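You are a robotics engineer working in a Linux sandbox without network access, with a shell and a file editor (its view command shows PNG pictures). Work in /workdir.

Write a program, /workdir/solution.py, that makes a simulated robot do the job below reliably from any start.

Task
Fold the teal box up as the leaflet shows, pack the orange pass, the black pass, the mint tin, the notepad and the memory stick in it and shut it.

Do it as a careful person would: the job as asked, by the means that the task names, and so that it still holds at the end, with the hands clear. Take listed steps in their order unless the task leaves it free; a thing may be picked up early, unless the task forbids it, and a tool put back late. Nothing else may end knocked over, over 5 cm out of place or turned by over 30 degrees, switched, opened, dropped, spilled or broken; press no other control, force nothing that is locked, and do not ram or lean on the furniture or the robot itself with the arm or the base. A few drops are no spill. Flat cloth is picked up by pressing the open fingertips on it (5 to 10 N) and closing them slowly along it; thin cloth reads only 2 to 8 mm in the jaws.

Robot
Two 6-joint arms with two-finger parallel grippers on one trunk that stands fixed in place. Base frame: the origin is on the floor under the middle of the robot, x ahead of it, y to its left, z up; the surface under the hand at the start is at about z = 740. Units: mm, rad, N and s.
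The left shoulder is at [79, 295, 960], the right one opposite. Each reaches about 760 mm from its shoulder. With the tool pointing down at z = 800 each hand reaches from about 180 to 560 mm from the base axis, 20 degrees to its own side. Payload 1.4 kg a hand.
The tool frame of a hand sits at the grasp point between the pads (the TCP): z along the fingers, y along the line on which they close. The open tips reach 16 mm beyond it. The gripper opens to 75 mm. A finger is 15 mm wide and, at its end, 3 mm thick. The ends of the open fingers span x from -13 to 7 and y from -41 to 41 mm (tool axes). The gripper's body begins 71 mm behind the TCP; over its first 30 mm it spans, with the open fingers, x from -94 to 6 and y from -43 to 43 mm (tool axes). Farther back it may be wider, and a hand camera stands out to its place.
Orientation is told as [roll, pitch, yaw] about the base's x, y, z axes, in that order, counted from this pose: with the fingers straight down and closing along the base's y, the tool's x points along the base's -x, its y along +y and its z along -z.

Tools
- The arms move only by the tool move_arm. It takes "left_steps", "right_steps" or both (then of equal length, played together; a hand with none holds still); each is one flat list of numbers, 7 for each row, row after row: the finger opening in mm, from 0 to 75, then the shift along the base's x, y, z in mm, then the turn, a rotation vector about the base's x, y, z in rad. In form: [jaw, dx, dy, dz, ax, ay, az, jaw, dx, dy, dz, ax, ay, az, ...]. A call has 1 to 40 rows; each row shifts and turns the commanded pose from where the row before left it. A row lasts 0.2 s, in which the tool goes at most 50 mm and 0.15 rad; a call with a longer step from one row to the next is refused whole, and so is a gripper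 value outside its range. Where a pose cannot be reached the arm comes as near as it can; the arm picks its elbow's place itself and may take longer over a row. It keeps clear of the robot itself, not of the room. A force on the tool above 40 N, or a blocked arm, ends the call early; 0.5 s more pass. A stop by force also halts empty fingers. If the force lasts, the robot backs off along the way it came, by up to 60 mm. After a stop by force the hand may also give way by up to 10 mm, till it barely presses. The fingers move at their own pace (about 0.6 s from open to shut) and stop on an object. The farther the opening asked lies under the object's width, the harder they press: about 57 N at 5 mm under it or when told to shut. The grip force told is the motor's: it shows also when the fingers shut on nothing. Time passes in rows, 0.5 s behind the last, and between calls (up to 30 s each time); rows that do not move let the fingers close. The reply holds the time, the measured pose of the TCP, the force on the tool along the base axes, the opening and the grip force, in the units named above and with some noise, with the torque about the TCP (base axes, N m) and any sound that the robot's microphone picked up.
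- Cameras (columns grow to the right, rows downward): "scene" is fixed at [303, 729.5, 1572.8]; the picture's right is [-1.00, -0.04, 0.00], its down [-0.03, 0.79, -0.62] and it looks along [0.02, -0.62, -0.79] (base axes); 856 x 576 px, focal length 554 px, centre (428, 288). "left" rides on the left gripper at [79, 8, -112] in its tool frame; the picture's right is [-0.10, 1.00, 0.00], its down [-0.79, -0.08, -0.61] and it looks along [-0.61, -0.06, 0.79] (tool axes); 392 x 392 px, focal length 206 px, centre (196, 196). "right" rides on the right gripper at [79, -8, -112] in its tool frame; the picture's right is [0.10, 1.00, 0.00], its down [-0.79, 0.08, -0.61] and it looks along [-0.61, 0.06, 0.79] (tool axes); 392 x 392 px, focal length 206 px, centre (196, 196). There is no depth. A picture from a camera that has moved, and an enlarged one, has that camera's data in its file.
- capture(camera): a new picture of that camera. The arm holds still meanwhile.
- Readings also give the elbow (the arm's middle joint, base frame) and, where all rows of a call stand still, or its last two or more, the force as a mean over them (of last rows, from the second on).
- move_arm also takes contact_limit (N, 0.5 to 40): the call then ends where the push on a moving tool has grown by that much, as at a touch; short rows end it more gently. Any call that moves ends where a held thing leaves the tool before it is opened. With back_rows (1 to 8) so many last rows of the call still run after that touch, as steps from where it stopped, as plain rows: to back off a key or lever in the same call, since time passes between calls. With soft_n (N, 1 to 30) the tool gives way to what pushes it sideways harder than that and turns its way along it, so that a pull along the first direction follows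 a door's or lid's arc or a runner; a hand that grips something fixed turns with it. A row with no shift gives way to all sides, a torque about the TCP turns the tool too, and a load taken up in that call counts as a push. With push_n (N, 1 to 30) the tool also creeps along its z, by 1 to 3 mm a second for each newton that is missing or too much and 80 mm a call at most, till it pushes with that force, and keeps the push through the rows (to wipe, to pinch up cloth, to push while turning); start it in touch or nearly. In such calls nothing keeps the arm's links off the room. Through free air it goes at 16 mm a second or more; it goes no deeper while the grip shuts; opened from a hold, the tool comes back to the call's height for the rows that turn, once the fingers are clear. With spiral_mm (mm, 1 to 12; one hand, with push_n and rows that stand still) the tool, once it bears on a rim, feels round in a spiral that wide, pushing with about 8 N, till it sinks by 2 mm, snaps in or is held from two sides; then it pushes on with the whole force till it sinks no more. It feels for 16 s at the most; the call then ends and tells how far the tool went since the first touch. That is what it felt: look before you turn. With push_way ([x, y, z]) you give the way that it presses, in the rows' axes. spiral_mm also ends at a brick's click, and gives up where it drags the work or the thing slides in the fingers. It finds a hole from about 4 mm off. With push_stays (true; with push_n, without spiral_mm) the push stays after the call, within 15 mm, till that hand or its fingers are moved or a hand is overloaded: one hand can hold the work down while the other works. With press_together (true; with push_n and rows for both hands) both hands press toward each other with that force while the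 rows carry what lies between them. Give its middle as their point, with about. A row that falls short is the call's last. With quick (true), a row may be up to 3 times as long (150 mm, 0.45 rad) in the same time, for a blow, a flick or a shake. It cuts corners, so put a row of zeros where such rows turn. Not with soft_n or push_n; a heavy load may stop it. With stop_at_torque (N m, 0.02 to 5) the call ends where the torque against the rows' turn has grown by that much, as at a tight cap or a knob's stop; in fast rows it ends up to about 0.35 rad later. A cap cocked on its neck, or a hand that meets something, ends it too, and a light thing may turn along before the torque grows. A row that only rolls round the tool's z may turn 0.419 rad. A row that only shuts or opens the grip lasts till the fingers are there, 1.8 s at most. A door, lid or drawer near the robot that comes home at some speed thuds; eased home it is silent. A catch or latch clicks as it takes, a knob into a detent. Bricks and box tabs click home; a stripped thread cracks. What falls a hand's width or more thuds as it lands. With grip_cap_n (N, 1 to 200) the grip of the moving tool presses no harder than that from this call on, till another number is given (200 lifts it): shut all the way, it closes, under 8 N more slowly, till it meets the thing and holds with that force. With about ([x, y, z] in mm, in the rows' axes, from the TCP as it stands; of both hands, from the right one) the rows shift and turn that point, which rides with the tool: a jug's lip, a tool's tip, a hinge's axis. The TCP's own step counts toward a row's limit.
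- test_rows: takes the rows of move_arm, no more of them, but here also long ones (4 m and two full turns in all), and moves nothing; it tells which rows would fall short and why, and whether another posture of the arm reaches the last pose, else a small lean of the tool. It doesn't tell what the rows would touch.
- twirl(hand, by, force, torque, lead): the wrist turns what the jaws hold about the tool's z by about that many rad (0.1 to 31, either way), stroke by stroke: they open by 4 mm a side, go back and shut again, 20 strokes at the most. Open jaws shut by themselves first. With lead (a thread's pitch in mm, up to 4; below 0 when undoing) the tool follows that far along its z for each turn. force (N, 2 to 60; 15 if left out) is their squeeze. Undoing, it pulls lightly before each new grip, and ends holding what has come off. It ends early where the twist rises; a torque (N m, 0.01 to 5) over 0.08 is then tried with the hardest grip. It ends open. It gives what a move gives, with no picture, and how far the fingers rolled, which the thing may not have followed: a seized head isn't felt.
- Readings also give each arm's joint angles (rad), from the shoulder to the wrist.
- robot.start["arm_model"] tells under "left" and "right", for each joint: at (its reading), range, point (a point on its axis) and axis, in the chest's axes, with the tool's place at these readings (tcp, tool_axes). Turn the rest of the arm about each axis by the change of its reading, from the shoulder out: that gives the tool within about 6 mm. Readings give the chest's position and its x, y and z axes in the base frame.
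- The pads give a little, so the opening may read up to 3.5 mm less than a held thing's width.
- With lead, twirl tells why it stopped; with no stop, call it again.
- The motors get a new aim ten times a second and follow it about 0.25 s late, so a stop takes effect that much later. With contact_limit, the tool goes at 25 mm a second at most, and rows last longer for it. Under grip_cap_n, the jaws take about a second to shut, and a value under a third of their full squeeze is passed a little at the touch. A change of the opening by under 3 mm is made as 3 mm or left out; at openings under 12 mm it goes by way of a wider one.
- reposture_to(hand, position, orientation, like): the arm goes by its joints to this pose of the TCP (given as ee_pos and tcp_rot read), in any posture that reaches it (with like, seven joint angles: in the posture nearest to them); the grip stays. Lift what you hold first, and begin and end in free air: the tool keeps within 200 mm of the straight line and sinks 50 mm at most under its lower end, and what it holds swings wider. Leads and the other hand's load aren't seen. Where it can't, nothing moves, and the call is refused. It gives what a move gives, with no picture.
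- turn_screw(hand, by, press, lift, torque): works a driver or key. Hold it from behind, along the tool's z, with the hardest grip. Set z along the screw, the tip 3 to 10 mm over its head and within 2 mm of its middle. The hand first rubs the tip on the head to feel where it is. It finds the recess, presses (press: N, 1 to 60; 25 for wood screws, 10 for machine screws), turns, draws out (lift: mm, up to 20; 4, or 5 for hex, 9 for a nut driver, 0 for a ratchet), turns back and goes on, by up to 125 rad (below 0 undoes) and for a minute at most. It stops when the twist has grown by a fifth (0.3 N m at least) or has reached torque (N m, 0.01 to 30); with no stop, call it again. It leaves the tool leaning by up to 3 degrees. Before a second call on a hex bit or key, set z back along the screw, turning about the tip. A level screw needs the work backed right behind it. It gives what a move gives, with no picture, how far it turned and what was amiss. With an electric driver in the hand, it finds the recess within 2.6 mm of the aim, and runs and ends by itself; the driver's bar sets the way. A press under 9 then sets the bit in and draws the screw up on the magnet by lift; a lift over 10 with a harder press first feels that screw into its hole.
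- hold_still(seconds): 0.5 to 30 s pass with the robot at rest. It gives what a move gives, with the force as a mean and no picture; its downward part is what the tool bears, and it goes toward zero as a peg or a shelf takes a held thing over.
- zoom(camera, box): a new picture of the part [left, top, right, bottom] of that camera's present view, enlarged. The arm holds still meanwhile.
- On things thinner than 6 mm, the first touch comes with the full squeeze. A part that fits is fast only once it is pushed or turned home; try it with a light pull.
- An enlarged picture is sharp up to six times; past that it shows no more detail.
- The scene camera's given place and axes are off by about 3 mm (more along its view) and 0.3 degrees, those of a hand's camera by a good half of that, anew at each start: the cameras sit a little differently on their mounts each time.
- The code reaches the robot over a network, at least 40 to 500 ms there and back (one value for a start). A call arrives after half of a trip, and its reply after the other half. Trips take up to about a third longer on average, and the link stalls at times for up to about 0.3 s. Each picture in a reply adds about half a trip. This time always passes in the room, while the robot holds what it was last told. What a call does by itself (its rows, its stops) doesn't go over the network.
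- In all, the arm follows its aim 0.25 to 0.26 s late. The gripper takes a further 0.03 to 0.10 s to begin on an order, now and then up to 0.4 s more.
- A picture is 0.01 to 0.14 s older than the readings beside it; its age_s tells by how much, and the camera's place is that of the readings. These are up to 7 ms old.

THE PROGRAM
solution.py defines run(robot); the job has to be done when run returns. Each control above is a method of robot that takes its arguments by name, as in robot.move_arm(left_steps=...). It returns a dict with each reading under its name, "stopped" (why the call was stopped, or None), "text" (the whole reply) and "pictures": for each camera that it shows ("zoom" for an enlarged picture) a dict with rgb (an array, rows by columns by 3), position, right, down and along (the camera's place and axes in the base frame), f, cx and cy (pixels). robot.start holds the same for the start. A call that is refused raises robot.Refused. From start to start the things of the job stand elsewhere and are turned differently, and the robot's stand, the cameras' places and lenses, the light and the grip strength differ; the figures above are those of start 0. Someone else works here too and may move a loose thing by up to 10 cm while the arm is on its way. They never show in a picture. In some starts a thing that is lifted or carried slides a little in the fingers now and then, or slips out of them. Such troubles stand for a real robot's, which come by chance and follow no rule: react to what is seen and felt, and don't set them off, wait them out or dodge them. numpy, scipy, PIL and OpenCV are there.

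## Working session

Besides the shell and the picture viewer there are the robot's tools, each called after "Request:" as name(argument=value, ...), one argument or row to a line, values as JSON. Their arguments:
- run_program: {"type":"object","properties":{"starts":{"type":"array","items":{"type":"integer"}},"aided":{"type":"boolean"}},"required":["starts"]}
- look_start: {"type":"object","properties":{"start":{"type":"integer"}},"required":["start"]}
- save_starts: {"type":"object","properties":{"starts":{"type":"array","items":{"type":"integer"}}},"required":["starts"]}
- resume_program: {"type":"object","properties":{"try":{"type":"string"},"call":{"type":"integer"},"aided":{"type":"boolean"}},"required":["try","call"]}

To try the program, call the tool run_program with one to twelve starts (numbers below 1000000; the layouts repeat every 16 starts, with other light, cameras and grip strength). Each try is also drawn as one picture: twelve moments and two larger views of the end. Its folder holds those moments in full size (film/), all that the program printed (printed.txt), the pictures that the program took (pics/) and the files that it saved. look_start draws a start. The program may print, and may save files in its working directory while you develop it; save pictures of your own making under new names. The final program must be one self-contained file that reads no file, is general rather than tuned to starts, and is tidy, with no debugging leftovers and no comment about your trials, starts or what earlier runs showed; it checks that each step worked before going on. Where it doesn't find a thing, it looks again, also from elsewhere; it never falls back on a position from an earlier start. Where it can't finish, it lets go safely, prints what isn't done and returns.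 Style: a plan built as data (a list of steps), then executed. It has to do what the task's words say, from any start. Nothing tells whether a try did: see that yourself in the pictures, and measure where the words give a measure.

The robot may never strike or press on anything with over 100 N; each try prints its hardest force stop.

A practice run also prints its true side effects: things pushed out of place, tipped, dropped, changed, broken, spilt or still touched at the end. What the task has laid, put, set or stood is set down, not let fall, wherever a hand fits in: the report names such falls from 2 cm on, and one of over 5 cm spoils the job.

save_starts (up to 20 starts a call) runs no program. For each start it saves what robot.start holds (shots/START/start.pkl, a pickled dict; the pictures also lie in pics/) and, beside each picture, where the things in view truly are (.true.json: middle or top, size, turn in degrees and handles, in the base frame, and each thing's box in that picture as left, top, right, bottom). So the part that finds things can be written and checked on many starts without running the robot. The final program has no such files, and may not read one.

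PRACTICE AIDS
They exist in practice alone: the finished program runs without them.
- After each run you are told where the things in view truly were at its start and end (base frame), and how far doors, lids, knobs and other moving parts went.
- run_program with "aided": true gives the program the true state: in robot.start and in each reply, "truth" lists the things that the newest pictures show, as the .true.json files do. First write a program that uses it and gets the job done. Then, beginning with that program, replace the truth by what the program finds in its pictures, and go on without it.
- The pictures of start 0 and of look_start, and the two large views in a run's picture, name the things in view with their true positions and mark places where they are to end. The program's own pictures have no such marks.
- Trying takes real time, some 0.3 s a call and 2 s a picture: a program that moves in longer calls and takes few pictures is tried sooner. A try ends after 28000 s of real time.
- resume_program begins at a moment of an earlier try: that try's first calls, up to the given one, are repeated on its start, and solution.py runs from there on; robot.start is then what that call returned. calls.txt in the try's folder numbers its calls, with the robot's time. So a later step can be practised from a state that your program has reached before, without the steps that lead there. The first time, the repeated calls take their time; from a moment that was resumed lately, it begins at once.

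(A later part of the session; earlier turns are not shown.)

```bash
cd /workdir/dev; cat box.py room.py moves.py
```

```text
# ---------------------------------------------------------------- the box

def _mirrored(half):
    return half + [(x, -y) for x, y in half[::-1]]


_SIDE = _mirrored([(0, 88.3), (52.5, 88.3)])
_EAR = [(0, 23.8), (59.4, 23.8), (59.4, -14), (39.2, -23.8), (0, -23.8)]
_WING = [(0, 80), (10, 77.7), (19.5, 71.7), (27, 62.7), (36, 47.2), (44.2, 32.2), (44.2, -61.5), (0, -78.5)]
_flip = lambda outline: [(x, -y) for x, y in outline[::-1]]
# Each panel: its parent, the middle of its crease and its heading in the parent's axes, and its outline in its own
# axes (x away from the crease, z toward the inside of the box).
PANELS = {
    "floor": (None, (0, 0), 0, _mirrored([(-106.6, 91.6), (106.6, 91.6)])),
    "left side": ("floor", (-106.6, 0), 180, _SIDE),
    "right side": ("floor", (106.6, 0), 0, _SIDE),
    "left front ear": ("left side", (26.7, 88.3), 90, _EAR),
    "right front ear": ("right side", (26.7, -88.3), -90, _flip(_EAR)),
    "left back ear": ("left side", (26.7, -88.3), -90, _flip(_EAR)),
    "right back ear": ("right side", (26.7, 88.3), 90, _EAR),
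    "front wall": ("floor", (0, -91.6), -90, _mirrored([(0, 108), (53.4, 108)])),
    "wall top": ("front wall", (53.4, 0), 0, _mirrored([(0, 103.5), (6.7, 103.5)])),
    "inner wall": ("wall top", (6.7, 0), 0, _mirrored([(0, 103.5), (50.3, 100.3)])),
    "back wall": ("floor", (0, 91.7), 90, _mirrored([(0, 108), (52.8, 108)])),
    "lid": ("back wall", (52.8, 0), 0, _mirrored([(0, 102), (173.2, 102)])),
    "left lid wing": ("lid", (86.7, 102), 90, _WING),
    "right lid wing": ("lid", (86.7, -102), -90, _flip(_WING)),
    "lid flap": ("lid", (173.2, 0), 0, _mirrored([(0, 97.3), (43.8, 85.2)])),
}
NAMES = list(PANELS)
BOUNDS = np.array([[[*np.min(p[3], 0), -CARD / 2], [*np.max(p[3], 0), CARD / 2]] for p in PANELS.values()])
LENGTH = dict(zip(NAMES, BOUNDS[:, 1, 0]))


class Box:
    """Where the box stands, and how far each crease is folded (degrees)."""

    def __init__(self, frame, angles=None):
        self.frame = frame
        self.angles = dict.fromkeys(NAMES, 0.0) | (angles or {})
        self.creases, self.poses = {}, {}
        for name, (parent, (x, y), heading, _) in PANELS.items():
            base = self.poses[parent] if parent else frame @ pose((0, 0, CARD / 2))
            self.creases[name] = base @ pose((x, y, 0), rot((0, 0, np.radians(heading))))
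            self.poses[name] = self.creases[name] @ pose(r=rot((0, -np.radians(self.angles[name]), 0)))

    def folded(self, angles):
        return Box(self.frame, self.angles | angles)

    def distances(self, points):
        """From each point to each panel."""
        poses = np.array(list(self.poses.values()))
        local = np.einsum("...pj,pjk->...pk", points[..., None, :] - poses[:, :3, 3], poses[:, :3, :3])
        return np.linalg.norm(local - np.clip(local, BOUNDS[:, 0], BOUNDS[:, 1]), axis=-1)


def rest_after(peak):
    """The angle to which a crease springs back."""
    return np.interp(peak, (14, 130, 150, 170), (0, 69.5, 84, 92))


def moment(box, name, angle):
    """What it takes (N mm) to hold a crease at an angle."""
    low, high = BOUNDS[NAMES.index(name), :, 1]
    return 0.023 * (high - low) * (angle - max(box.angles[name], rest_after(angle)))


def sprung(box, loaded):
    """The box after a load is gone."""
    return box.folded({name: max(box.angles[name], rest_after(angle)) for name, angle in loaded.angles.items()})

# ---------------------------------------------------------------- keeping clear

FINGER_BALLS = np.array([(x, z, r) for z, r, xs in ((13, 2.5, (-3, 3)), (3, 3, (-11, -4, 3)), (-10, 5, (-23, -10, 2)),
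                         (-25, 8, (-36, -18, 0)), (-42, 11, (-55, -30, -4)), (-55, 14, (-88, -62, -35, -7))) for x in xs])
HAND_BALLS = np.array([(x, y, -74, 17) for x in (-81, -43, -5) for y in (-52, -18, 18, 52)]
                      + [(-44.5, 0, z, 32) for z in (-105, -140, -175)] + [(-85, 0, -100, 14)]
                      + [(x, 0, -125, 9) for x in (0, 25, 50)] + [(84, 0, -122, 24)])
FINGERS = 2 * len(FINGER_BALLS)
RADII = np.r_[FINGER_BALLS[:, 2], FINGER_BALLS[:, 2], HAND_BALLS[:, 3], 38, 42, [36] * 5, 48]
# The closed fingers' edges: x and half thickness at each z of the tool.
_Z = np.arange(16, -56, -2.0)
FINGER_EDGES = np.array([(x, side * np.interp(-z, (-16, 0, 15, 40, 55), (3, 6, 12, 22, 30)), z) for z in _Z for side in (-1, 1)
                         for x in (6.5, -np.interp(-z, (-16, 0, 20, 40, 55), (6, 18, 38, 60, 100)))])


def posture(arm, poses):
    """For true poses: the joint angles, how far they lie inside their ranges, and the elbow, wrist joint and wrist."""
    r = poses[..., :3, :3]
    wrist = poses[..., :3, 3] - r @ vec(44.1, 0, 166.3)
    d = wrist - vec(60, 300 * arm.side, 960) - arm.errors[6:9]
    bearing = np.arctan2(d[..., 1], d[..., 0])
    out = np.stack([np.cos(bearing), np.sin(bearing), 0 * bearing], -1)
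    across = (np.cross((0, 0, 1), out)[..., None, :] @ r)[..., 0, :]
    pitch = np.arctan2((out * r[..., 2]).sum(-1), r[..., 2, 2]) % (2 * np.pi)
    x, z = np.hypot(d[..., 0], d[..., 1]) - 20 - 74 * np.sin(pitch), d[..., 2] - 74 * np.cos(pitch)
    fold = (x ** 2 + z ** 2 - 264 ** 2 - 252.2 ** 2) / (2 * 264 * 252.2)
    bend = np.arccos(np.clip(fold, -1, 1))
    upper = np.arctan2(x, z) - np.arctan2(252.2 * np.sin(bend), 264 + 252.2 * np.cos(bend))
    q = np.stack([-arm.side * bearing, upper, bend + 0.24, pitch - upper - bend - 0.24,
                  np.pi / 2 + arm.side * np.arcsin(across[..., 2]), -arm.side * np.arctan2(across[..., 0], across[..., 1])], -1)
    low, high = arm.chain.range.T
    inside = np.minimum(q - arm.errors[:6] - low, high - q + arm.errors[:6]).min(-1)
    inside = np.minimum(inside, np.where(fold < 1, bend - 0.45, 0.55 - fold))
    along = lambda angle: out * np.sin(angle)[..., None] + vec(0, 0, 1) * np.cos(angle)[..., None]
    joint = wrist - 74 * along(pitch)
    return q, inside, (joint - 252.2 * along(upper + bend), joint, wrist, along(pitch + np.pi / 2))


def balls(arm, poses, jaw):
    """The middles of balls that fill the hand and the forearm, and how far the joints lie inside their ranges."""
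    x, z, r = FINGER_BALLS.T
    local = np.r_[np.c_[x, jaw / 2 + r, z], np.c_[x, -jaw / 2 - r, z], HAND_BALLS[:, :3]]
    hand = poses[..., None, :3, 3] + local @ np.swapaxes(poses[..., :3, :3], -1, -2)
    _, inside, (elbow, joint, wrist, normal) = posture(arm, poses)
    links = [wrist - 45 * normal] + [joint + (elbow - joint) * k / 6 for k in range(7)]
    return np.concatenate([hand, np.stack(links, -2)], -2), inside


def ordered(arm, point, jaw):
    """The balls where the controller takes the hand to be: it sees the command, which lies beyond a pushing hand."""
    q = posture(arm, point.pose)[0] - arm.errors[:6]
    return balls(arm, arm.chain.forward(q + arm.effort(q, point.push) / Arm.STIFFNESS)[0], jaw)


def apart(a, b):
    """The least gap between two hands' balls, over all their poses."""
    square = (a ** 2).sum(-1)[..., None] + (b ** 2).sum(-1)[..., None, :] - 2 * a @ np.swapaxes(b, -1, -2)
    return (np.sqrt(np.maximum(square, 0)) - RADII[:, None] - RADII).min()


def off_stand(centres):
    return np.hypot(np.maximum(centres[..., 0] - 140, 0), np.maximum(centres[..., 2] - 880, 0)) - 18 - RADII


class Room:
    """What the hands have to keep clear of. A score of 1 is ample room; below 0 they touch."""

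    def __init__(self, box):
        self.box = box
        self.far = np.inf
        self.things = {}

    def score(self, centres, inside, box=None, touched=(), low=False):
        """For each pose of a hand; touched names what its fingers are meant to meet."""
        x, y, z = np.moveaxis(centres, -1, 0)
        shoulder = np.hypot(np.hypot(x - 60, np.abs(y) - 300), np.maximum(np.abs(z - 950) - 50, 0)) - 55
        gaps = (box or self.box).distances(centres) - RADII[:, None]
        for name in touched:
            if name in NAMES:
                gaps[..., :FINGERS, NAMES.index(name)] = np.inf
        table = z - TABLE - RADII
        if low:
            table[..., :FINGERS][..., RADII[:FINGERS] < 6] = np.inf
        small = np.where(RADII < 10, 6.0, 14.0)
        terms = [off_stand(centres) / 25, (shoulder - RADII) / 45, gaps.min(-1) / small, table / small,
                 ((self.far - x) * 0.85 + 0.53 * (z - TABLE) - RADII) / 20]
        for name, (centre, radius) in self.things.items():
            if name not in touched:
                flat = np.maximum(np.hypot(x - centre[0], y - centre[1]) - radius, 0)
                terms.append((np.hypot(flat, np.maximum(z - TABLE - 20, 0)) - RADII) / small)
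        self.terms = [float(inside.min() / 0.3)] + [float(t.min()) for t in terms]
        return np.minimum(np.min(terms, (0, -1)), inside / 0.3)

# ---------------------------------------------------------------- choosing and making moves

class Trouble(Exception):
    """A step can't go on as planned."""


class Stroke:
    """One way for a hand to do something, as named lists of points."""

    def __init__(self, hand, jaw, touched, dislike, **parts):
        self.hand, self.jaw, self.touched, self.dislike = hand, jaw, touched, dislike
        self.__dict__.update(parts)
        self.points = sum(parts.values(), [])
        self.poses = np.array([point.pose for point in self.points])


def grid(*values):
    return itertools.product(*values)


def touching(box, name, r, tip, way):
    """The pose in which the closed fingers, slid back along way from the place tip, just touch a panel."""
    edges = FINGER_EDGES @ r.T
    origin = tip - r[:, 2] * 16
    origin[2] = tip[2] - edges[:, 2].min()
    panel = inv(box.poses[name])
    d = panel[:3, :3] @ way
    t = (BOUNDS[NAMES.index(name)][:, None] - put(panel, origin + edges)) / np.where(np.abs(d) < 1e-6, 1e-6, d)
    enter, leave = t.min(0).max(1), t.max(0).min(1)
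    return pose(origin + way * (leave[enter < leave].max() if (enter < leave).any() else 0), r)


class Hands:
    """Picks among ways to do a thing the one with the most room, and takes the hands there."""

    def __init__(self, body, room):
        self.body, self.room, self.arm = body, room, body.arm

    def rate(self, strokes, keep=40):
        """The best strokes that leave room, each with its balls and its score."""
        for s in strokes:
            s.score = min(posture(self.arm[s.hand], s.poses)[1].min() / 0.3, 1) - s.dislike
        rated = []
        for s in sorted(strokes, key=lambda s: -s.score):
            if s.score < -0.5 or len(rated) >= keep and s.score <= rated[keep - 1].score:
                break
            s.balls, inside = map(np.array, zip(*[balls(self.arm[s.hand], p.pose, p.jaw or s.jaw) for p in s.points]))
            s.room = min(1, *[self.room.score(c, i, p.box, s.touched, True) for c, i, p in zip(s.balls, inside, s.points)])
            if s.room > 0:
                s.ordered, inside = map(np.array, zip(*[ordered(self.arm[s.hand], p, p.jaw or s.jaw) for p in s.points]))
                s.room = min(s.room, inside.min() / 0.1, off_stand(s.ordered).min() / 12)
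            s.score = s.room - s.dislike
            rated = sorted(rated + [s], key=lambda s: -s.score)
        return [s for s in rated[:keep] if s.room > 0]

    def choose(self, works, holds=None, together=False):
        """The best stroke, or the best pair of strokes for the two hands."""
        best = (-np.inf, None)
        for hand in HANDS:
            others = holds and self.rate([s for s in holds if s.hand != hand], 120)
            for work in self.rate([s for s in works if s.hand == hand]):
                if holds is None:
                    best = max(best, (work.score, work), key=lambda b: b[0])
                for hold in others or ():
                    if min(work.room, hold.room) - work.dislike - hold.dislike > best[0]:
                        when = slice(None) if together else 3
                        room = min(work.room, hold.room, apart(work.balls, hold.balls[when]) / 40)
                        room = min(room, (apart(work.ordered, hold.ordered[when]) - 15) / 25) if room > 0 else room
                        if room > 0:
                            best = max(best, (room - work.dislike - hold.dislike, (work, hold)), key=lambda b: b[0])
        if best[1] is None:
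            raise Trouble("no room for the hands")
        say("choose", round(best[0], 2), *[f"{s.hand} {np.array(getattr(s, 'tag', 0)).round()} {s.room:.2f}" for s in (best[1] if holds else [best[1]])])
        return best[1]

    def route(self, hand, start, goal, jaw, other):
        """The best way from one pose to another, past the other hand's balls, and its score."""
        arm = self.arm[hand]
        ends = posture(arm, np.array([start, goal]))[0]
        count = int(max(np.abs(ends[1] - ends[0]).max() / 0.12, np.linalg.norm(gap(start, goal)[:3]) / 30)) + 1
        t = np.linspace(0, 1, count + 1)
        line = np.array([pose(arm.errors[6:9]) @ arm.chain.forward(ends[0] + k * (ends[1] - ends[0]))[0] for k in t])
        line[0], line[-1] = start, goal
        best = (-np.inf, None)
        for k, (back, aside, up) in enumerate(DETOURS):
            path = line.copy()
            path[:, :3, 3] += np.minimum(1.3 * np.sin(np.pi * t), 1)[:, None] * vec(-back, aside * arm.side, up)
            centres, inside = balls(arm, path, jaw)
            room = np.minimum(self.room.score(centres, inside), [apart(c, other) / 40 for c in centres])
            wanted = min(1, room[0], room[-1])
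            best = max(best, (room.min() - 0.03 * k, list(path[1:])), key=lambda b: b[0])
            if room.min() > wanted - 0.1:
                break
        return best

    def arrive(self, goals, jaws=None):
        """Takes the hands to these poses, one after the other, by way of their resting places where that is safer."""
        jaws = {hand: arm.jaw for hand, arm in self.arm.items()} | (jaws or {})
        direct = list(goals.items())
        plans = [direct, direct[::-1]] + [[(hand, PARK[hand])] + order for order in (direct, direct[::-1]) for hand in goals]
        best = (-np.inf, None)
        for plan in plans[::len(goals) % 2 + 1]:
            where, legs = {hand: arm.goal for hand, arm in self.arm.items()}, []
            for hand, goal in plan:
                other = HANDS[hand == "left"]
                blocking = balls(self.arm[other], where[other], max(jaws[other], self.arm[other].jaw))[0]
                legs.append((*self.route(hand, where[hand], goal, max(jaws[hand], self.arm[hand].jaw), blocking), hand))
                where[hand] = goal
            best = max(best, (min(leg[0] for leg in legs) - 0.05 * len(legs), legs), key=lambda b: b[0])
            if best[0] > 0.5:
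                break
        if best[0] < 0.3: say("route", round(best[0], 2))
        for _, path, hand in best[1]:
            self.arm[hand].trim = np.zeros(6)
            self.follow(hand, [Point(step, pace=48, jaw=jaws[hand]) for step in path], grip_cap_n=200)

    def alone(self, work):
        """Takes one hand to the start of its stroke and the other out of the way."""
        other = HANDS[work.hand == "left"]
        away = {other: PARK[other]} if np.linalg.norm(gap(self.arm[other].goal, PARK[other])[:3]) > 30 else {}
        self.arrive(away | {work.hand: work.poses[0]}, {work.hand: work.jaw})

    @staticmethod
    def must(stopped):
        if stopped:
            raise Trouble(f"the arm was stopped ({stopped})")

    def follow(self, hand, points, **options):
        self.must(self.body.go(hand, *points, **options))

    def lag(self, hand):
        arm = self.arm[hand]
        return put(arm.goal, TIP) - put(arm.now(), TIP)

    def trace(self, hand, point, within=np.inf):
        """Goes to a point, and makes up for what the fingertips fell short along its way."""
        for _ in range(5):
            self.follow(hand, [point])
            short = self.lag(hand) @ point.way
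            if np.isfinite(within) and short < within:
                break
            self.arm[hand].trim[:3] += point.way * np.clip(0.8 * short, -5, 8)
            if short < within:
                break
        return short

    def retreat(self):
        """Takes the pushes off and lifts both hands clear, after a step went wrong."""
        for hand, arm in sorted(self.arm.items(), key=lambda item: -item[1].push[2]):
            arm.trim = np.zeros(6)
            still = Point(arm.goal, jaw=min(arm.width + 16, 75) if arm.width > 1 else arm.jaw)
            self.body.go(hand, *[still] * 4, still.hover(110))
        for hand in HANDS:
            self.body.anchor(hand)

    def relax(self, hand, points):
        self.arm[hand].trim = np.zeros(6)
        self.follow(hand, points)


DETOURS = [(0, 0, 0), (0, 0, 50), (40, 0, 100), (0, 90, 40), (40, 90, 110), (60, 0, 170), (50, 180, 90), (80, 120, 190)]
```

```bash
cd /workdir/dev; cat folds.py
```

```text
# ---------------------------------------------------------------- folding

CHAINS = {"front wall": ("front wall", "wall top", "inner wall"), "back wall": ("back wall", "lid")}


def standing(point, r):
    """The pose in which the closed fingers stand on a point."""
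    return at(point + UP * (16 * r[2, 2] - (FINGER_EDGES @ r[2]).min()), r)


def holds(hands, name, spots, states, push, drag=0.0):
    """Ways to press on a flat panel with the closed fingertips while the box goes through some states."""
    strokes = []
    for (hand, arm), (x, y, dislike) in grid(hands.arm.items(), spots):
        places = np.array([put(state.poses[name], (x, y, CARD / 2)) for state in states])
        ways = [FREE] + [unit(step) for step in np.diff(places, axis=0)]
        for yaw, (lean, toward) in grid((-90, -45, 0, 45, 90), [(0, 0)] + list(grid((18, 34), (-70, -25, 25, 70)))):
            press = [Point(standing(p, tool(bearing(arm, p) + yaw, lean, bearing(arm, p) + toward)), push + drag * way, 8, state, way)
                     for p, way, state in zip(places, ways, states)]
            first, last = press[0], press[-1]
            strokes.append(Stroke(hand, 0, [name], dislike + lean / 400, come=[first.hover(), first.clear(9 * UP), first.clear(FREE, 3)],
                                  press=press, leave=[last.clear(FREE, 8), last.clear(9 * UP), last.hover()]))
            strokes[-1].tag = (x, y, yaw, lean, toward)
    return strokes


def pin_spots(name, load, place):
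    """Spots on a flat panel from which a press holds it against a lifting load at a place (the panel's axes)."""
    low, high = BOUNDS[NAMES.index(name), :, :2]
    spots = []
    for spot in grid(*[np.linspace(a + 30, b - 30, 4) for a, b in zip(low, high)]):
        centre = (24 * vec(*spot) - load * place[:2]) / (24 - load)
        margin = min((centre - low).min(), (high - centre).min())
        if margin > 10:
            spots.append((*spot, max(0, 35 - margin) / 150))
    return spots


def for_both(strokes):
    both = [copy.copy(s) for s in strokes for _ in HANDS]
    for s, hand in zip(both, itertools.cycle(HANDS)):
        s.hand = hand
    return both


def leaning(crease, yaw, out, along):
    """The tool turned by yaw in a level crease's axes, its fingers swung outward and along the crease (degrees)."""
    return crease[:3, :3] @ rot((0, -np.radians(out), 0)) @ rot((np.radians(along), 0, 0)) @ tool(yaw)


def take_hold(hands, work, hold):
    hands.arrive({s.hand: s.poses[0] for s in (hold, work)}, {s.hand: s.jaw for s in (hold, work)})
    peek(hands)
    hands.follow(hold.hand, hold.come[1:] + (hold.press if hold.jaw else hold.press[:1]), grip_cap_n=20 if hold.jaw else 200)
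    hands.follow(work.hand, work.come[1:])


def let_go(hands, work, hold):
    hands.relax(work.hand, work.leave)
    hands.relax(hold.hand, hold.leave)


class Straddle:
    """Open fingers over a short panel: one stands on its parent, back from the crease, the other moves the panel."""

    def __init__(self, box, name, yaw, lean, along):
        self.box, self.name, self.yaw, self.lean, self.along = box, name, yaw, lean, along
        self.names = (name, "inner wall") if name == "wall top" else (name,)
        self.length = sum(LENGTH[name] for name in self.names)
        self.back = min(9, 63 - self.length)

    def angle(self):
        return sum(self.box.angles[name] for name in self.names)

    def point(self, back, swing, width, angle=None, press=22.0, thrust=0.0, squeeze=0.0, rock=0.0):
        crease = self.box.creases[self.name]
        r = leaning(crease, self.yaw, swing, self.lean + rock)
        heel = vec(-np.clip(20 * r[2, 0] * np.cos(np.radians(swing)), -6, 6), -np.sign(r[:, 1] @ crease[:3, 0]) * (width / 2 + 3), 16)
        state = self.box if angle is None else self.box.folded(dict.fromkeys(self.names, angle / len(self.names)))
        return Point(at(put(crease, (-back - 3, self.along, CARD / 2)), r, heel), -press * UP - thrust * crease[:3, 0], 8,
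                     state, None, width - squeeze)

    def land(self, back, width):
        first = self.point(back, -3.5, width)
        return [first.clear(8 * UP), first.clear(FREE, 3), first]

    def pry(self, back, width, rest):
        """Lifts the panel by the grip of one pad on its edge."""
        return [self.point(back, swing, width, rest + swing + 6, thrust=3, squeeze=7) for swing in np.linspace(-3, 29, 7)]

    def rocking(self, back, width):
        """Lets the gripped edge walk up the pad."""
        return [self.point(back, -2, width, thrust=2, squeeze=10, rock=rock) for rock in (4, 8, 8, 0, -8, -8, 0, 8, 8, 0, -8, -8, 0, 0)]

    def over(self, back, angle):
        """The point at which the moving finger has pushed the panel past upright to an angle."""
        a = np.radians(angle)
        arc = np.degrees(np.arctan2(0.65 * back * np.sin(a) - CARD * np.cos(a), back + 0.65 * back * np.cos(a)))
        swing = min(angle - 90, 30, arc if angle > 130 else 90)
        width = (CARD / 2 * (1 + np.cos(a)) + back * np.sin(a)) / np.sin(a - np.radians(swing))
        return self.point(back, swing, width, angle, squeeze=2)

    def release(self, back, swing, width, jaw):
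        opening = [self.point(back, swing, w, press=16) for w in np.linspace(width, jaw, int(max(jaw - width, 0)) // 9 + 2)[1:]]
        return opening + opening[-1:] + [opening[-1].clear(FREE, 8), opening[-1].clear(8 * UP)]


def fold_strokes(box, name, peak):
    strokes = []
    for yaw, lean, along in grid((-90, 90), (-12, 0, 12), (-40, 0, 40) if name != "wall top" else (-15, 0, 15)):
        hand = Straddle(box, name, yaw, lean, along)
        jaw = min(hand.length + 22, 75)
        land = hand.land(hand.back, jaw)
        turn = [hand.pry(hand.back, jaw - 13, 0)[-1], hand.over(12, 120)]
        turn += [hand.over(44, 125), hand.over(44, peak)] if peak > 120 else []
        strokes.append(Stroke(None, jaw, [PANELS[name][0], *hand.names], abs(lean) / 30 + abs(along) / 1000,
                              come=[land[0].hover(), land[0], land[2]], turn=turn, leave=[hand.point(12, 5, 75, 70).hover(80)]))
        strokes[-1].straddle, strokes[-1].tag = hand, (yaw, lean, along)
    return for_both(strokes)


def fold(hands, name, peak, enough):
    """Folds a short panel with one hand, in a few strokes."""
    work = hands.choose(fold_strokes(hands.room.box, name, peak))
    hand, arm, fingers = work.hand, hands.arm[work.hand], work.straddle
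    def rep(what):
        t = inv(fingers.box.creases[name]) @ arm.now()
        s = np.sign(t[0, 1])
        say(what, *[tangle(n) for n in fingers.names], 'w', arm.width, 'G', hands.body.reply[hand+'_grip_force'], 'a', np.degrees(np.arctan2(t[0, 2], -t[2, 2])).round(), 'in', put(t, (0, -s * arm.width / 2, 16)).round(),
            'F', arm.force.round(), tstate()[5:17],tstate()[26:30])

    hands.alone(work)
    peek(hands, hand)
    for _ in range(6):
        rest = fingers.angle()
        span = fingers.length * np.cos(np.radians(rest))
        if rest < 52:
            back = min(63 - span, 9 if rest < 5 else 14)
            jaw = min(back + span + 13, 75)
            grip = fingers.point(back, -3.5, span + back, thrust=3, squeeze=8)
            hands.follow(hand, fingers.land(back, jaw) + [grip] * 4, grip_cap_n=15)
            rep('grip')
            for _ in range(4 if rest > 5 else 0):
                before = arm.width
                if before < back + 0.78 * fingers.length:
                    break
                hands.follow(hand, fingers.rocking(back, before))
                rep('rock')
            if arm.width < back + 0.78 * fingers.length:
                hands.follow(hand, [fingers.point(back, -2, width, thrust=2, squeeze=5) for width in np.arange(arm.width, back + 3, -4)])
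                rep('shut')
            hands.follow(hand, fingers.pry(back, arm.width, rest))
            rep('pry')
            hands.follow(hand, fingers.release(back, 29, arm.width, jaw))
        else:
            back = min(46, 66 - span)
            over = [fingers.over(back, angle) for angle in np.arange(peak, 89, -6)]
            closing = [fingers.point(back, 0, width, squeeze=1) for width in np.arange(70, back + 2, -5)]
            hands.follow(hand, fingers.land(back, 75) + closing + over[::-1] + over[:1] * 2, grip_cap_n=18)
            rep('over')
            hands.follow(hand, over[1::2] + fingers.release(back, 0, back + 2, 75))
        from_truth(hands, False); fingers.box = hands.room.box
        say('rest', fingers.angle())
        if fingers.angle() > enough:
            break
    hands.follow(hand, [Point(arm.goal).hover(90)])


def floor_holds(hands, states, press=14):
    return holds(hands, "floor", pin_spots("floor", 0, FREE), states, -press * UP)


def wall_holds(box, name, press=6):
    """Ways to hold a side wall between the jaws."""
    strokes = []
    for yaw, tilt, along in grid((-90, 90), (-32, -16, 0, 16, 32), (-70, -50, 50, 70) if "side" in name else (-25, 0, 25)):
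        r = leaning(box.creases[name], yaw, box.angles[name] - 90, tilt)
        grip = Point(at(put(box.poses[name], (26, along, 0)), r), box=box, pace=10)
        strokes.append(Stroke(None, 26, CHAINS.get(name, [name]), abs(tilt) / 400, come=[grip.hover(80), grip, grip], leave=[grip._replace(jaw=26)] * 4 + [grip.hover(80)],
                              press=[grip._replace(jaw=1)] * 6 + [grip._replace(jaw=1, push=-press * UP)]))
        strokes[-1].tag = (yaw, tilt, along)
    return for_both(strokes)


def carrying(state, name, corner, r, along, thrust):
    """The point at which a fingertip, leaning on the crease of a corner, carries a panel by friction."""
    plate = state.poses[name]
    spot = put(state.poses[corner], (0, along, 0)) + 4 * plate[:3, 0] - 2.5 * UP
    spot[2] = max(spot[2], TABLE + 0.5)
    return Point(standing(spot, r), plate[:3, 2] * moment(state.folded({name: 0}), name, state.angles[name]) / LENGTH[name]
                 - thrust * plate[:3, 0], 7, state)


def raise_front(hands, peak):
    """Leans a fingertip on the front wall's top, carries it up, and pushes it upright."""
    box = hands.room.box
    crease, strokes = box.creases["front wall"], []
    start = max(box.angles["front wall"], 0)
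    for yaw, tilt, along in grid((-90, 90), (-18, 0, 18), (-25, 0, 25)):
        r = leaning(crease, yaw, -30, tilt)
        lift = [carrying(box.folded({"front wall": angle}), "front wall", "inner wall", r, along, 9) for angle in np.r_[start, np.arange(start, 45, 10)]]
        push = pushing(box.folded({"front wall": 55}), "front wall", peak, r, (42, along), 4)
        first, last = lift[0].clear(32 * crease[:3, 0]), push[0].clear(28 * crease[:3, 0])._replace(box=sprung(box, push[-1].box))
        strokes.append(Stroke(None, 0, CHAINS["front wall"], abs(tilt) / 100, come=[first.hover(), first.clear(8 * UP), first.clear(FREE, 3)],
                              push=lift + push, leave=[push[1].clear(FREE), last, last.clear(30 * crease[:3, 0] + 70 * UP)]))
        strokes[-1].tag = (yaw, tilt, along)
    work, hold = hands.choose(for_both(strokes), floor_holds(hands, [box, push[-1].box]))
    take_hold(hands, work, hold)
    for p in work.push[:-1]:
        hands.follow(work.hand, [p]); report(hands, "front wall", work.hand)
    hands.trace(work.hand, work.push[-1], 2)
    hands.body.take(hands.body.robot.hold_still(seconds=8))
    report(hands, "front wall", work.hand)
    let_go(hands, work, hold)


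def roll_over(hands):
    """Rolls the inner wall over the ears with one finger while the other backs the front wall, and pinches it home."""
    box = hands.room.box
    crease, strokes = box.creases["front wall"], []
    outward = crease[:3, 0]
    front, bend = box.angles["front wall"], box.angles["wall top"] + box.angles["inner wall"]
    # the front wall's angle, the bend of its top, the spot on the inner wall, the tool's lean, the other finger's gap
    steps = [(front, bend, 22, 25, 70), ((front + 80) / 2, (bend + 80) / 2, 22, 25, 70), (80, 80, 22, 25, 70), (80, 100, 22, 25, 45),
             (87, 100, 22, 22, 4), (89, 118, 28, 15, 2), (90, 135, 33, 8, 2), (90, 148, 40, 2, 1), (90, 153, 46, 0, 0)]
    for yaw, tilt, along in grid((-90, 90), (-18, 0, 18), (-20, 0, 20)):
        points = []
        for front, bend, spot, lean, slack in steps:
            state = box.folded({"front wall": front, "wall top": bend / 2, "inner wall": bend / 2})
            r = leaning(crease, yaw, -lean, tilt)
            normal = state.poses["inner wall"][:3, 2]
            tip = put(state.poses["inner wall"], (spot, along, -CARD / 2))
            edge = 3 * np.clip((110 - bend) / 40, 0, 1)
            width = np.clip(((crease[:3, 3] - tip) @ outward + CARD / 2 + slack) / np.cos(np.radians(lean)), 9, 75)
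            heel = vec(-np.clip(20 * r[2, 0], -6, 6), -np.sign(r[:, 1] @ outward) * (width / 2 + edge), 16)
            force = 5 * (bend > 80) * (normal if slack > 10 else normal * (0, 0, 1))
            points.append(Point(at(tip, r, heel), force, 5, state, normal, width))
        home = Point(at(put(crease, (-3.4, along, 10)), r, (0, 0, 16)), pace=3, box=state.folded({"wall top": 90, "inner wall": 90}), jaw=6.5)
        first, last = points[0].clear(14 * outward), home._replace(jaw=30)
        strokes.append(Stroke(None, 75, CHAINS["front wall"], abs(tilt) / 100, come=[first.hover(125), first], roll=points, pinch=[home],
                              leave=[last] * 4 + [last.hover(90)]))
        strokes[-1].tag = (yaw, tilt, along)
    work, hold = hands.choose(for_both(strokes), floor_holds(hands, [box, box]))
    take_hold(hands, work, hold)
    def rep(): report(hands, "front wall", work.hand, 'w', hands.arm[work.hand].width, [tangle(n) for n in NAMES[1:5]], hands.body.heard)
    for point in work.roll:
        hands.follow(work.hand, [point], grip_cap_n=20); rep()
    hands.body.heard = ""
    hands.follow(work.hand, work.pinch * 6, grip_cap_n=36); rep()
    for press in (12, 20, 26, 31):
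        hands.follow(work.hand, [work.pinch[0]._replace(push=-press * UP, pace=8)] * 2); rep()
        if hands.body.heard.count("click") > 1:
            break
    hands.follow(work.hand, [work.pinch[0]._replace(pace=8)])
    let_go(hands, work, hold)
    hands.room.box = work.pinch[0].box


def pushing(box, name, peak, r, spot, count=8):
    """The points at which the closed fingers push a panel round, at a spot of it."""
    points = []
    for angle in np.r_[np.linspace(box.angles[name], peak - 8, count), peak]:
        state = box.folded({name: angle})
        way = state.poses[name][:3, 2]
        force = moment(box, name, angle) / spot[0] + ("side" in name) * np.interp(angle, (135, 150), (0, 11))
        points.append(Point(touching(state, name, r, put(state.poses[name], (*spot, 0)), -way), force * way, 6, state, way))
    return points


def push_strokes(box, name, peak):
    """Ways to push an ear or a raised side round."""
    if "ear" in name:
        options = [(box.frame[:3, :3] @ tool(yaw, *lean), (40, np.sign(box.poses[name][2, 1]) * 4), lean[0] / 150, (yaw, *lean))
                   for yaw, lean in grid(range(0, 360, 45), [(0, 0)] + list(grid((18,), range(0, 360, 45))))]
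    else:
        options = [(leaning(box.creases[name], yaw, -lean, tilt), (40, along), abs(tilt) / 150 + abs(lean - 10) / 150, (yaw, lean, tilt, along))
                   for yaw, lean, tilt, along in grid((-90, -60, 60, 90), (-10, 0, 10, 20), (-18, 0, 18), (-45, 0, 45))]
    strokes = []
    for r, spot, dislike, tag in options:
        push = pushing(box, name, peak, r, spot)
        after = sprung(box, push[-1].box)
        back = pushing(after.folded({name: after.angles[name] - 10}), name, peak, r, spot, 3)[2::-1]
        back = [point.clear(FREE, 10) for point in back]
        first, last = (point.clear(-14 * unit(point.way * (1, 1, 0))) for point in (push[0], back[-1]))
        strokes.append(Stroke(None, 0, [name], dislike, come=[first.hover(85), first], push=push, leave=back + [last, last.hover(85)]))
        strokes[-1].tag = tag
    return for_both(strokes)


def push(hands, name, peak, seconds=0):
    box = hands.room.box
    if "ear" in name:
        held = box.folded({PANELS[name][0]: 85})
        work, hold = hands.choose(push_strokes(held, name, peak), wall_holds(held, PANELS[name][0]))
    else:
        work, hold = hands.choose(push_strokes(box, name, peak), floor_holds(hands, [box, box.folded({name: peak})]))
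    take_hold(hands, work, hold)
    hands.follow(work.hand, work.push[:-2])
    hands.trace(work.hand, work.push[-2])
    hands.trace(work.hand, work.push[-1], 1)
    report(hands, name, work.hand)
    if seconds:
        hands.body.take(hands.body.robot.hold_still(seconds=seconds))
        report(hands, name, work.hand, tangle(PANELS[name][0]), hands.arm[hold.hand].width)
    let_go(hands, work, hold)
    hands.room.box = box.folded({name: rest_after(peak)})


def slide(hands, frame):
    """Slides the box to another place with one hand pressed on its floor and the other on its lid."""
    box = hands.room.box
    middle = pose((0, 110, 0))
    states = [box] + [Box(step @ inv(middle), box.angles) for step in between(box.frame @ middle, frame @ middle, 40, 0.2, 2)]
    pair = hands.choose(holds(hands, "floor", list(grid((-30, 30), (-40, 20), [0])), states, -8 * UP, 4),
                        holds(hands, "lid", list(grid((60, 120), (-30, 30), [0])), states, -8 * UP, 4), together=True)
    hands.arrive({s.hand: s.poses[0] for s in pair}, dict.fromkeys(HANDS, 0))
    hands.must(hands.body.move({s.hand: s.come[1:] + s.press[:1] for s in pair}))
    hands.must(hands.body.move({s.hand: s.press[1:] for s in pair}))
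    hands.must(hands.body.move({s.hand: s.leave for s in pair}))
    hands.room.box = states[-1]


def lid_point(box, r, along, back, lid, spot=150):
    """The point at which the closed fingers hold the lid in a state, at a spot of its outside."""
    state = box.folded({"back wall": back, "lid": lid})
    plate = state.poses["lid"]
    normal = plate[:3, 2]
    return Point(touching(state, "lid", r, put(plate, (spot, along, 0)), -normal), normal, 10, state, normal)


def lift_lid(hands):
    """Leans a fingertip on the lid's end and carries it up, so that the back wall and the lid stay half up."""
    box, strokes = hands.room.box, []
    crease = box.creases["lid"]
    for yaw, lean, tilt, along in grid((-90, 90), (20, 30), (-18, 0, 18), (-30, 0, 30)):
        r = leaning(crease, yaw, -lean, tilt)
        def point(lid, thrust):
            state = box.folded({"back wall": 0, "lid": lid})
            plate = state.poses["lid"]
            return Point(standing(put(plate, (LENGTH["lid"] + 4, along, -1)) - UP, r), plate[:3, 2] - thrust * plate[:3, 0], 10, state)
        lift = [point(lid, 7) for lid in np.linspace(max(box.angles["lid"], 0), 42, 5)]
        swing = [lid_point(box, r, along, *step) for step in ((8, 54), (17, 61), (35, 67), (55, 72))]
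        first, last = lift[0].clear(14 * crease[:3, 0]), lid_point(box, r, along, 20, 32)
        strokes.append(Stroke(None, 0, ["lid", "lid flap"], abs(tilt) / 100 + (30 - lean) / 100,
                              come=[first.hover(), first.clear(8 * UP), first.clear(FREE, 3)], lift=[lift[0]._replace(pace=4)] + lift + swing,
                              leave=[lid_point(box, r, along, 38, 52), last, last.clear(25 * crease[:3, 0]), last.clear(50 * crease[:3, 0] + 70 * UP)]))
        strokes[-1].tag = (yaw, lean, tilt, along)
    work, hold = hands.choose(for_both(strokes), wall_holds(swing[-1].box, "front wall", 15))
    take_hold(hands, work, hold)
    for p in work.lift:
        hands.follow(work.hand, [p]); snap(hands.body, put(box.frame, (0, 60, 80)), 200); say(tstate(), 'lag', hands.lag(work.hand).round(), 'F', hands.arm[work.hand].force.round())
    let_go(hands, work, hold)
    hands.room.box = last.box


def lid_test(hands):
    box = hands.room.box
    crease, strokes = box.creases["back wall"], []
    for yaw, lean, tilt, along in grid((-90, 90), (30,), (-18, 0, 18), (-20, 0, 20)):
        r = leaning(crease, yaw, -lean, tilt)
        swing = [lid_point(box, r, along, *step) for step in ((box.angles["back wall"], box.angles["lid"]), (38, 52), (55, 70))]
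        shut = [lid_point(box, r, along, *step) for step in ((66, 75), (74, 79), (80, 82), (84, 84), (86, 87), (88, 90), (90, 91))]
        first = swing[0].clear(20 * crease[:3, 0])
        strokes.append(Stroke(None, 0, ["lid", "lid flap"], abs(tilt) / 100, come=[first.clear(30 * crease[:3, 0] + 90 * UP), first], swing=swing))
        strokes[-1].tag = (yaw, lean, tilt, along); strokes[-1].shut = shut
    work, hold = hands.choose(for_both(strokes), wall_holds(swing[-1].box, "front wall", 15))
    take_hold(hands, work, hold)
    def rep():
        say(tstate(), 'lag', hands.lag(work.hand).round(), 'F', hands.arm[work.hand].force.round(), hands.body.heard)
    for point in work.swing:
        hands.follow(work.hand, [point]); snap(hands.body, put(box.frame, (0, 60, 80)), 200); rep()
    hands.relax(hold.hand, hold.leave + [hold.leave[-1].shifted(130 * -crease[:3, 0])])
    from_truth(hands)
    checkpoint(f'{SPY.n}', (hands, SPY.scene))
    for point in work.shut:
        hands.follow(work.hand, [point]); peek(hands, hold.hand); snap(hands.body, put(box.frame, (0, 0, 40)), 150); rep()
    for f in (4, 8):
        hands.follow(work.hand, [point._replace(push=-f * UP)]); peek(hands, hold.hand); snap(hands.body, put(box.frame, (0, 0, 40)), 150); rep()
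```

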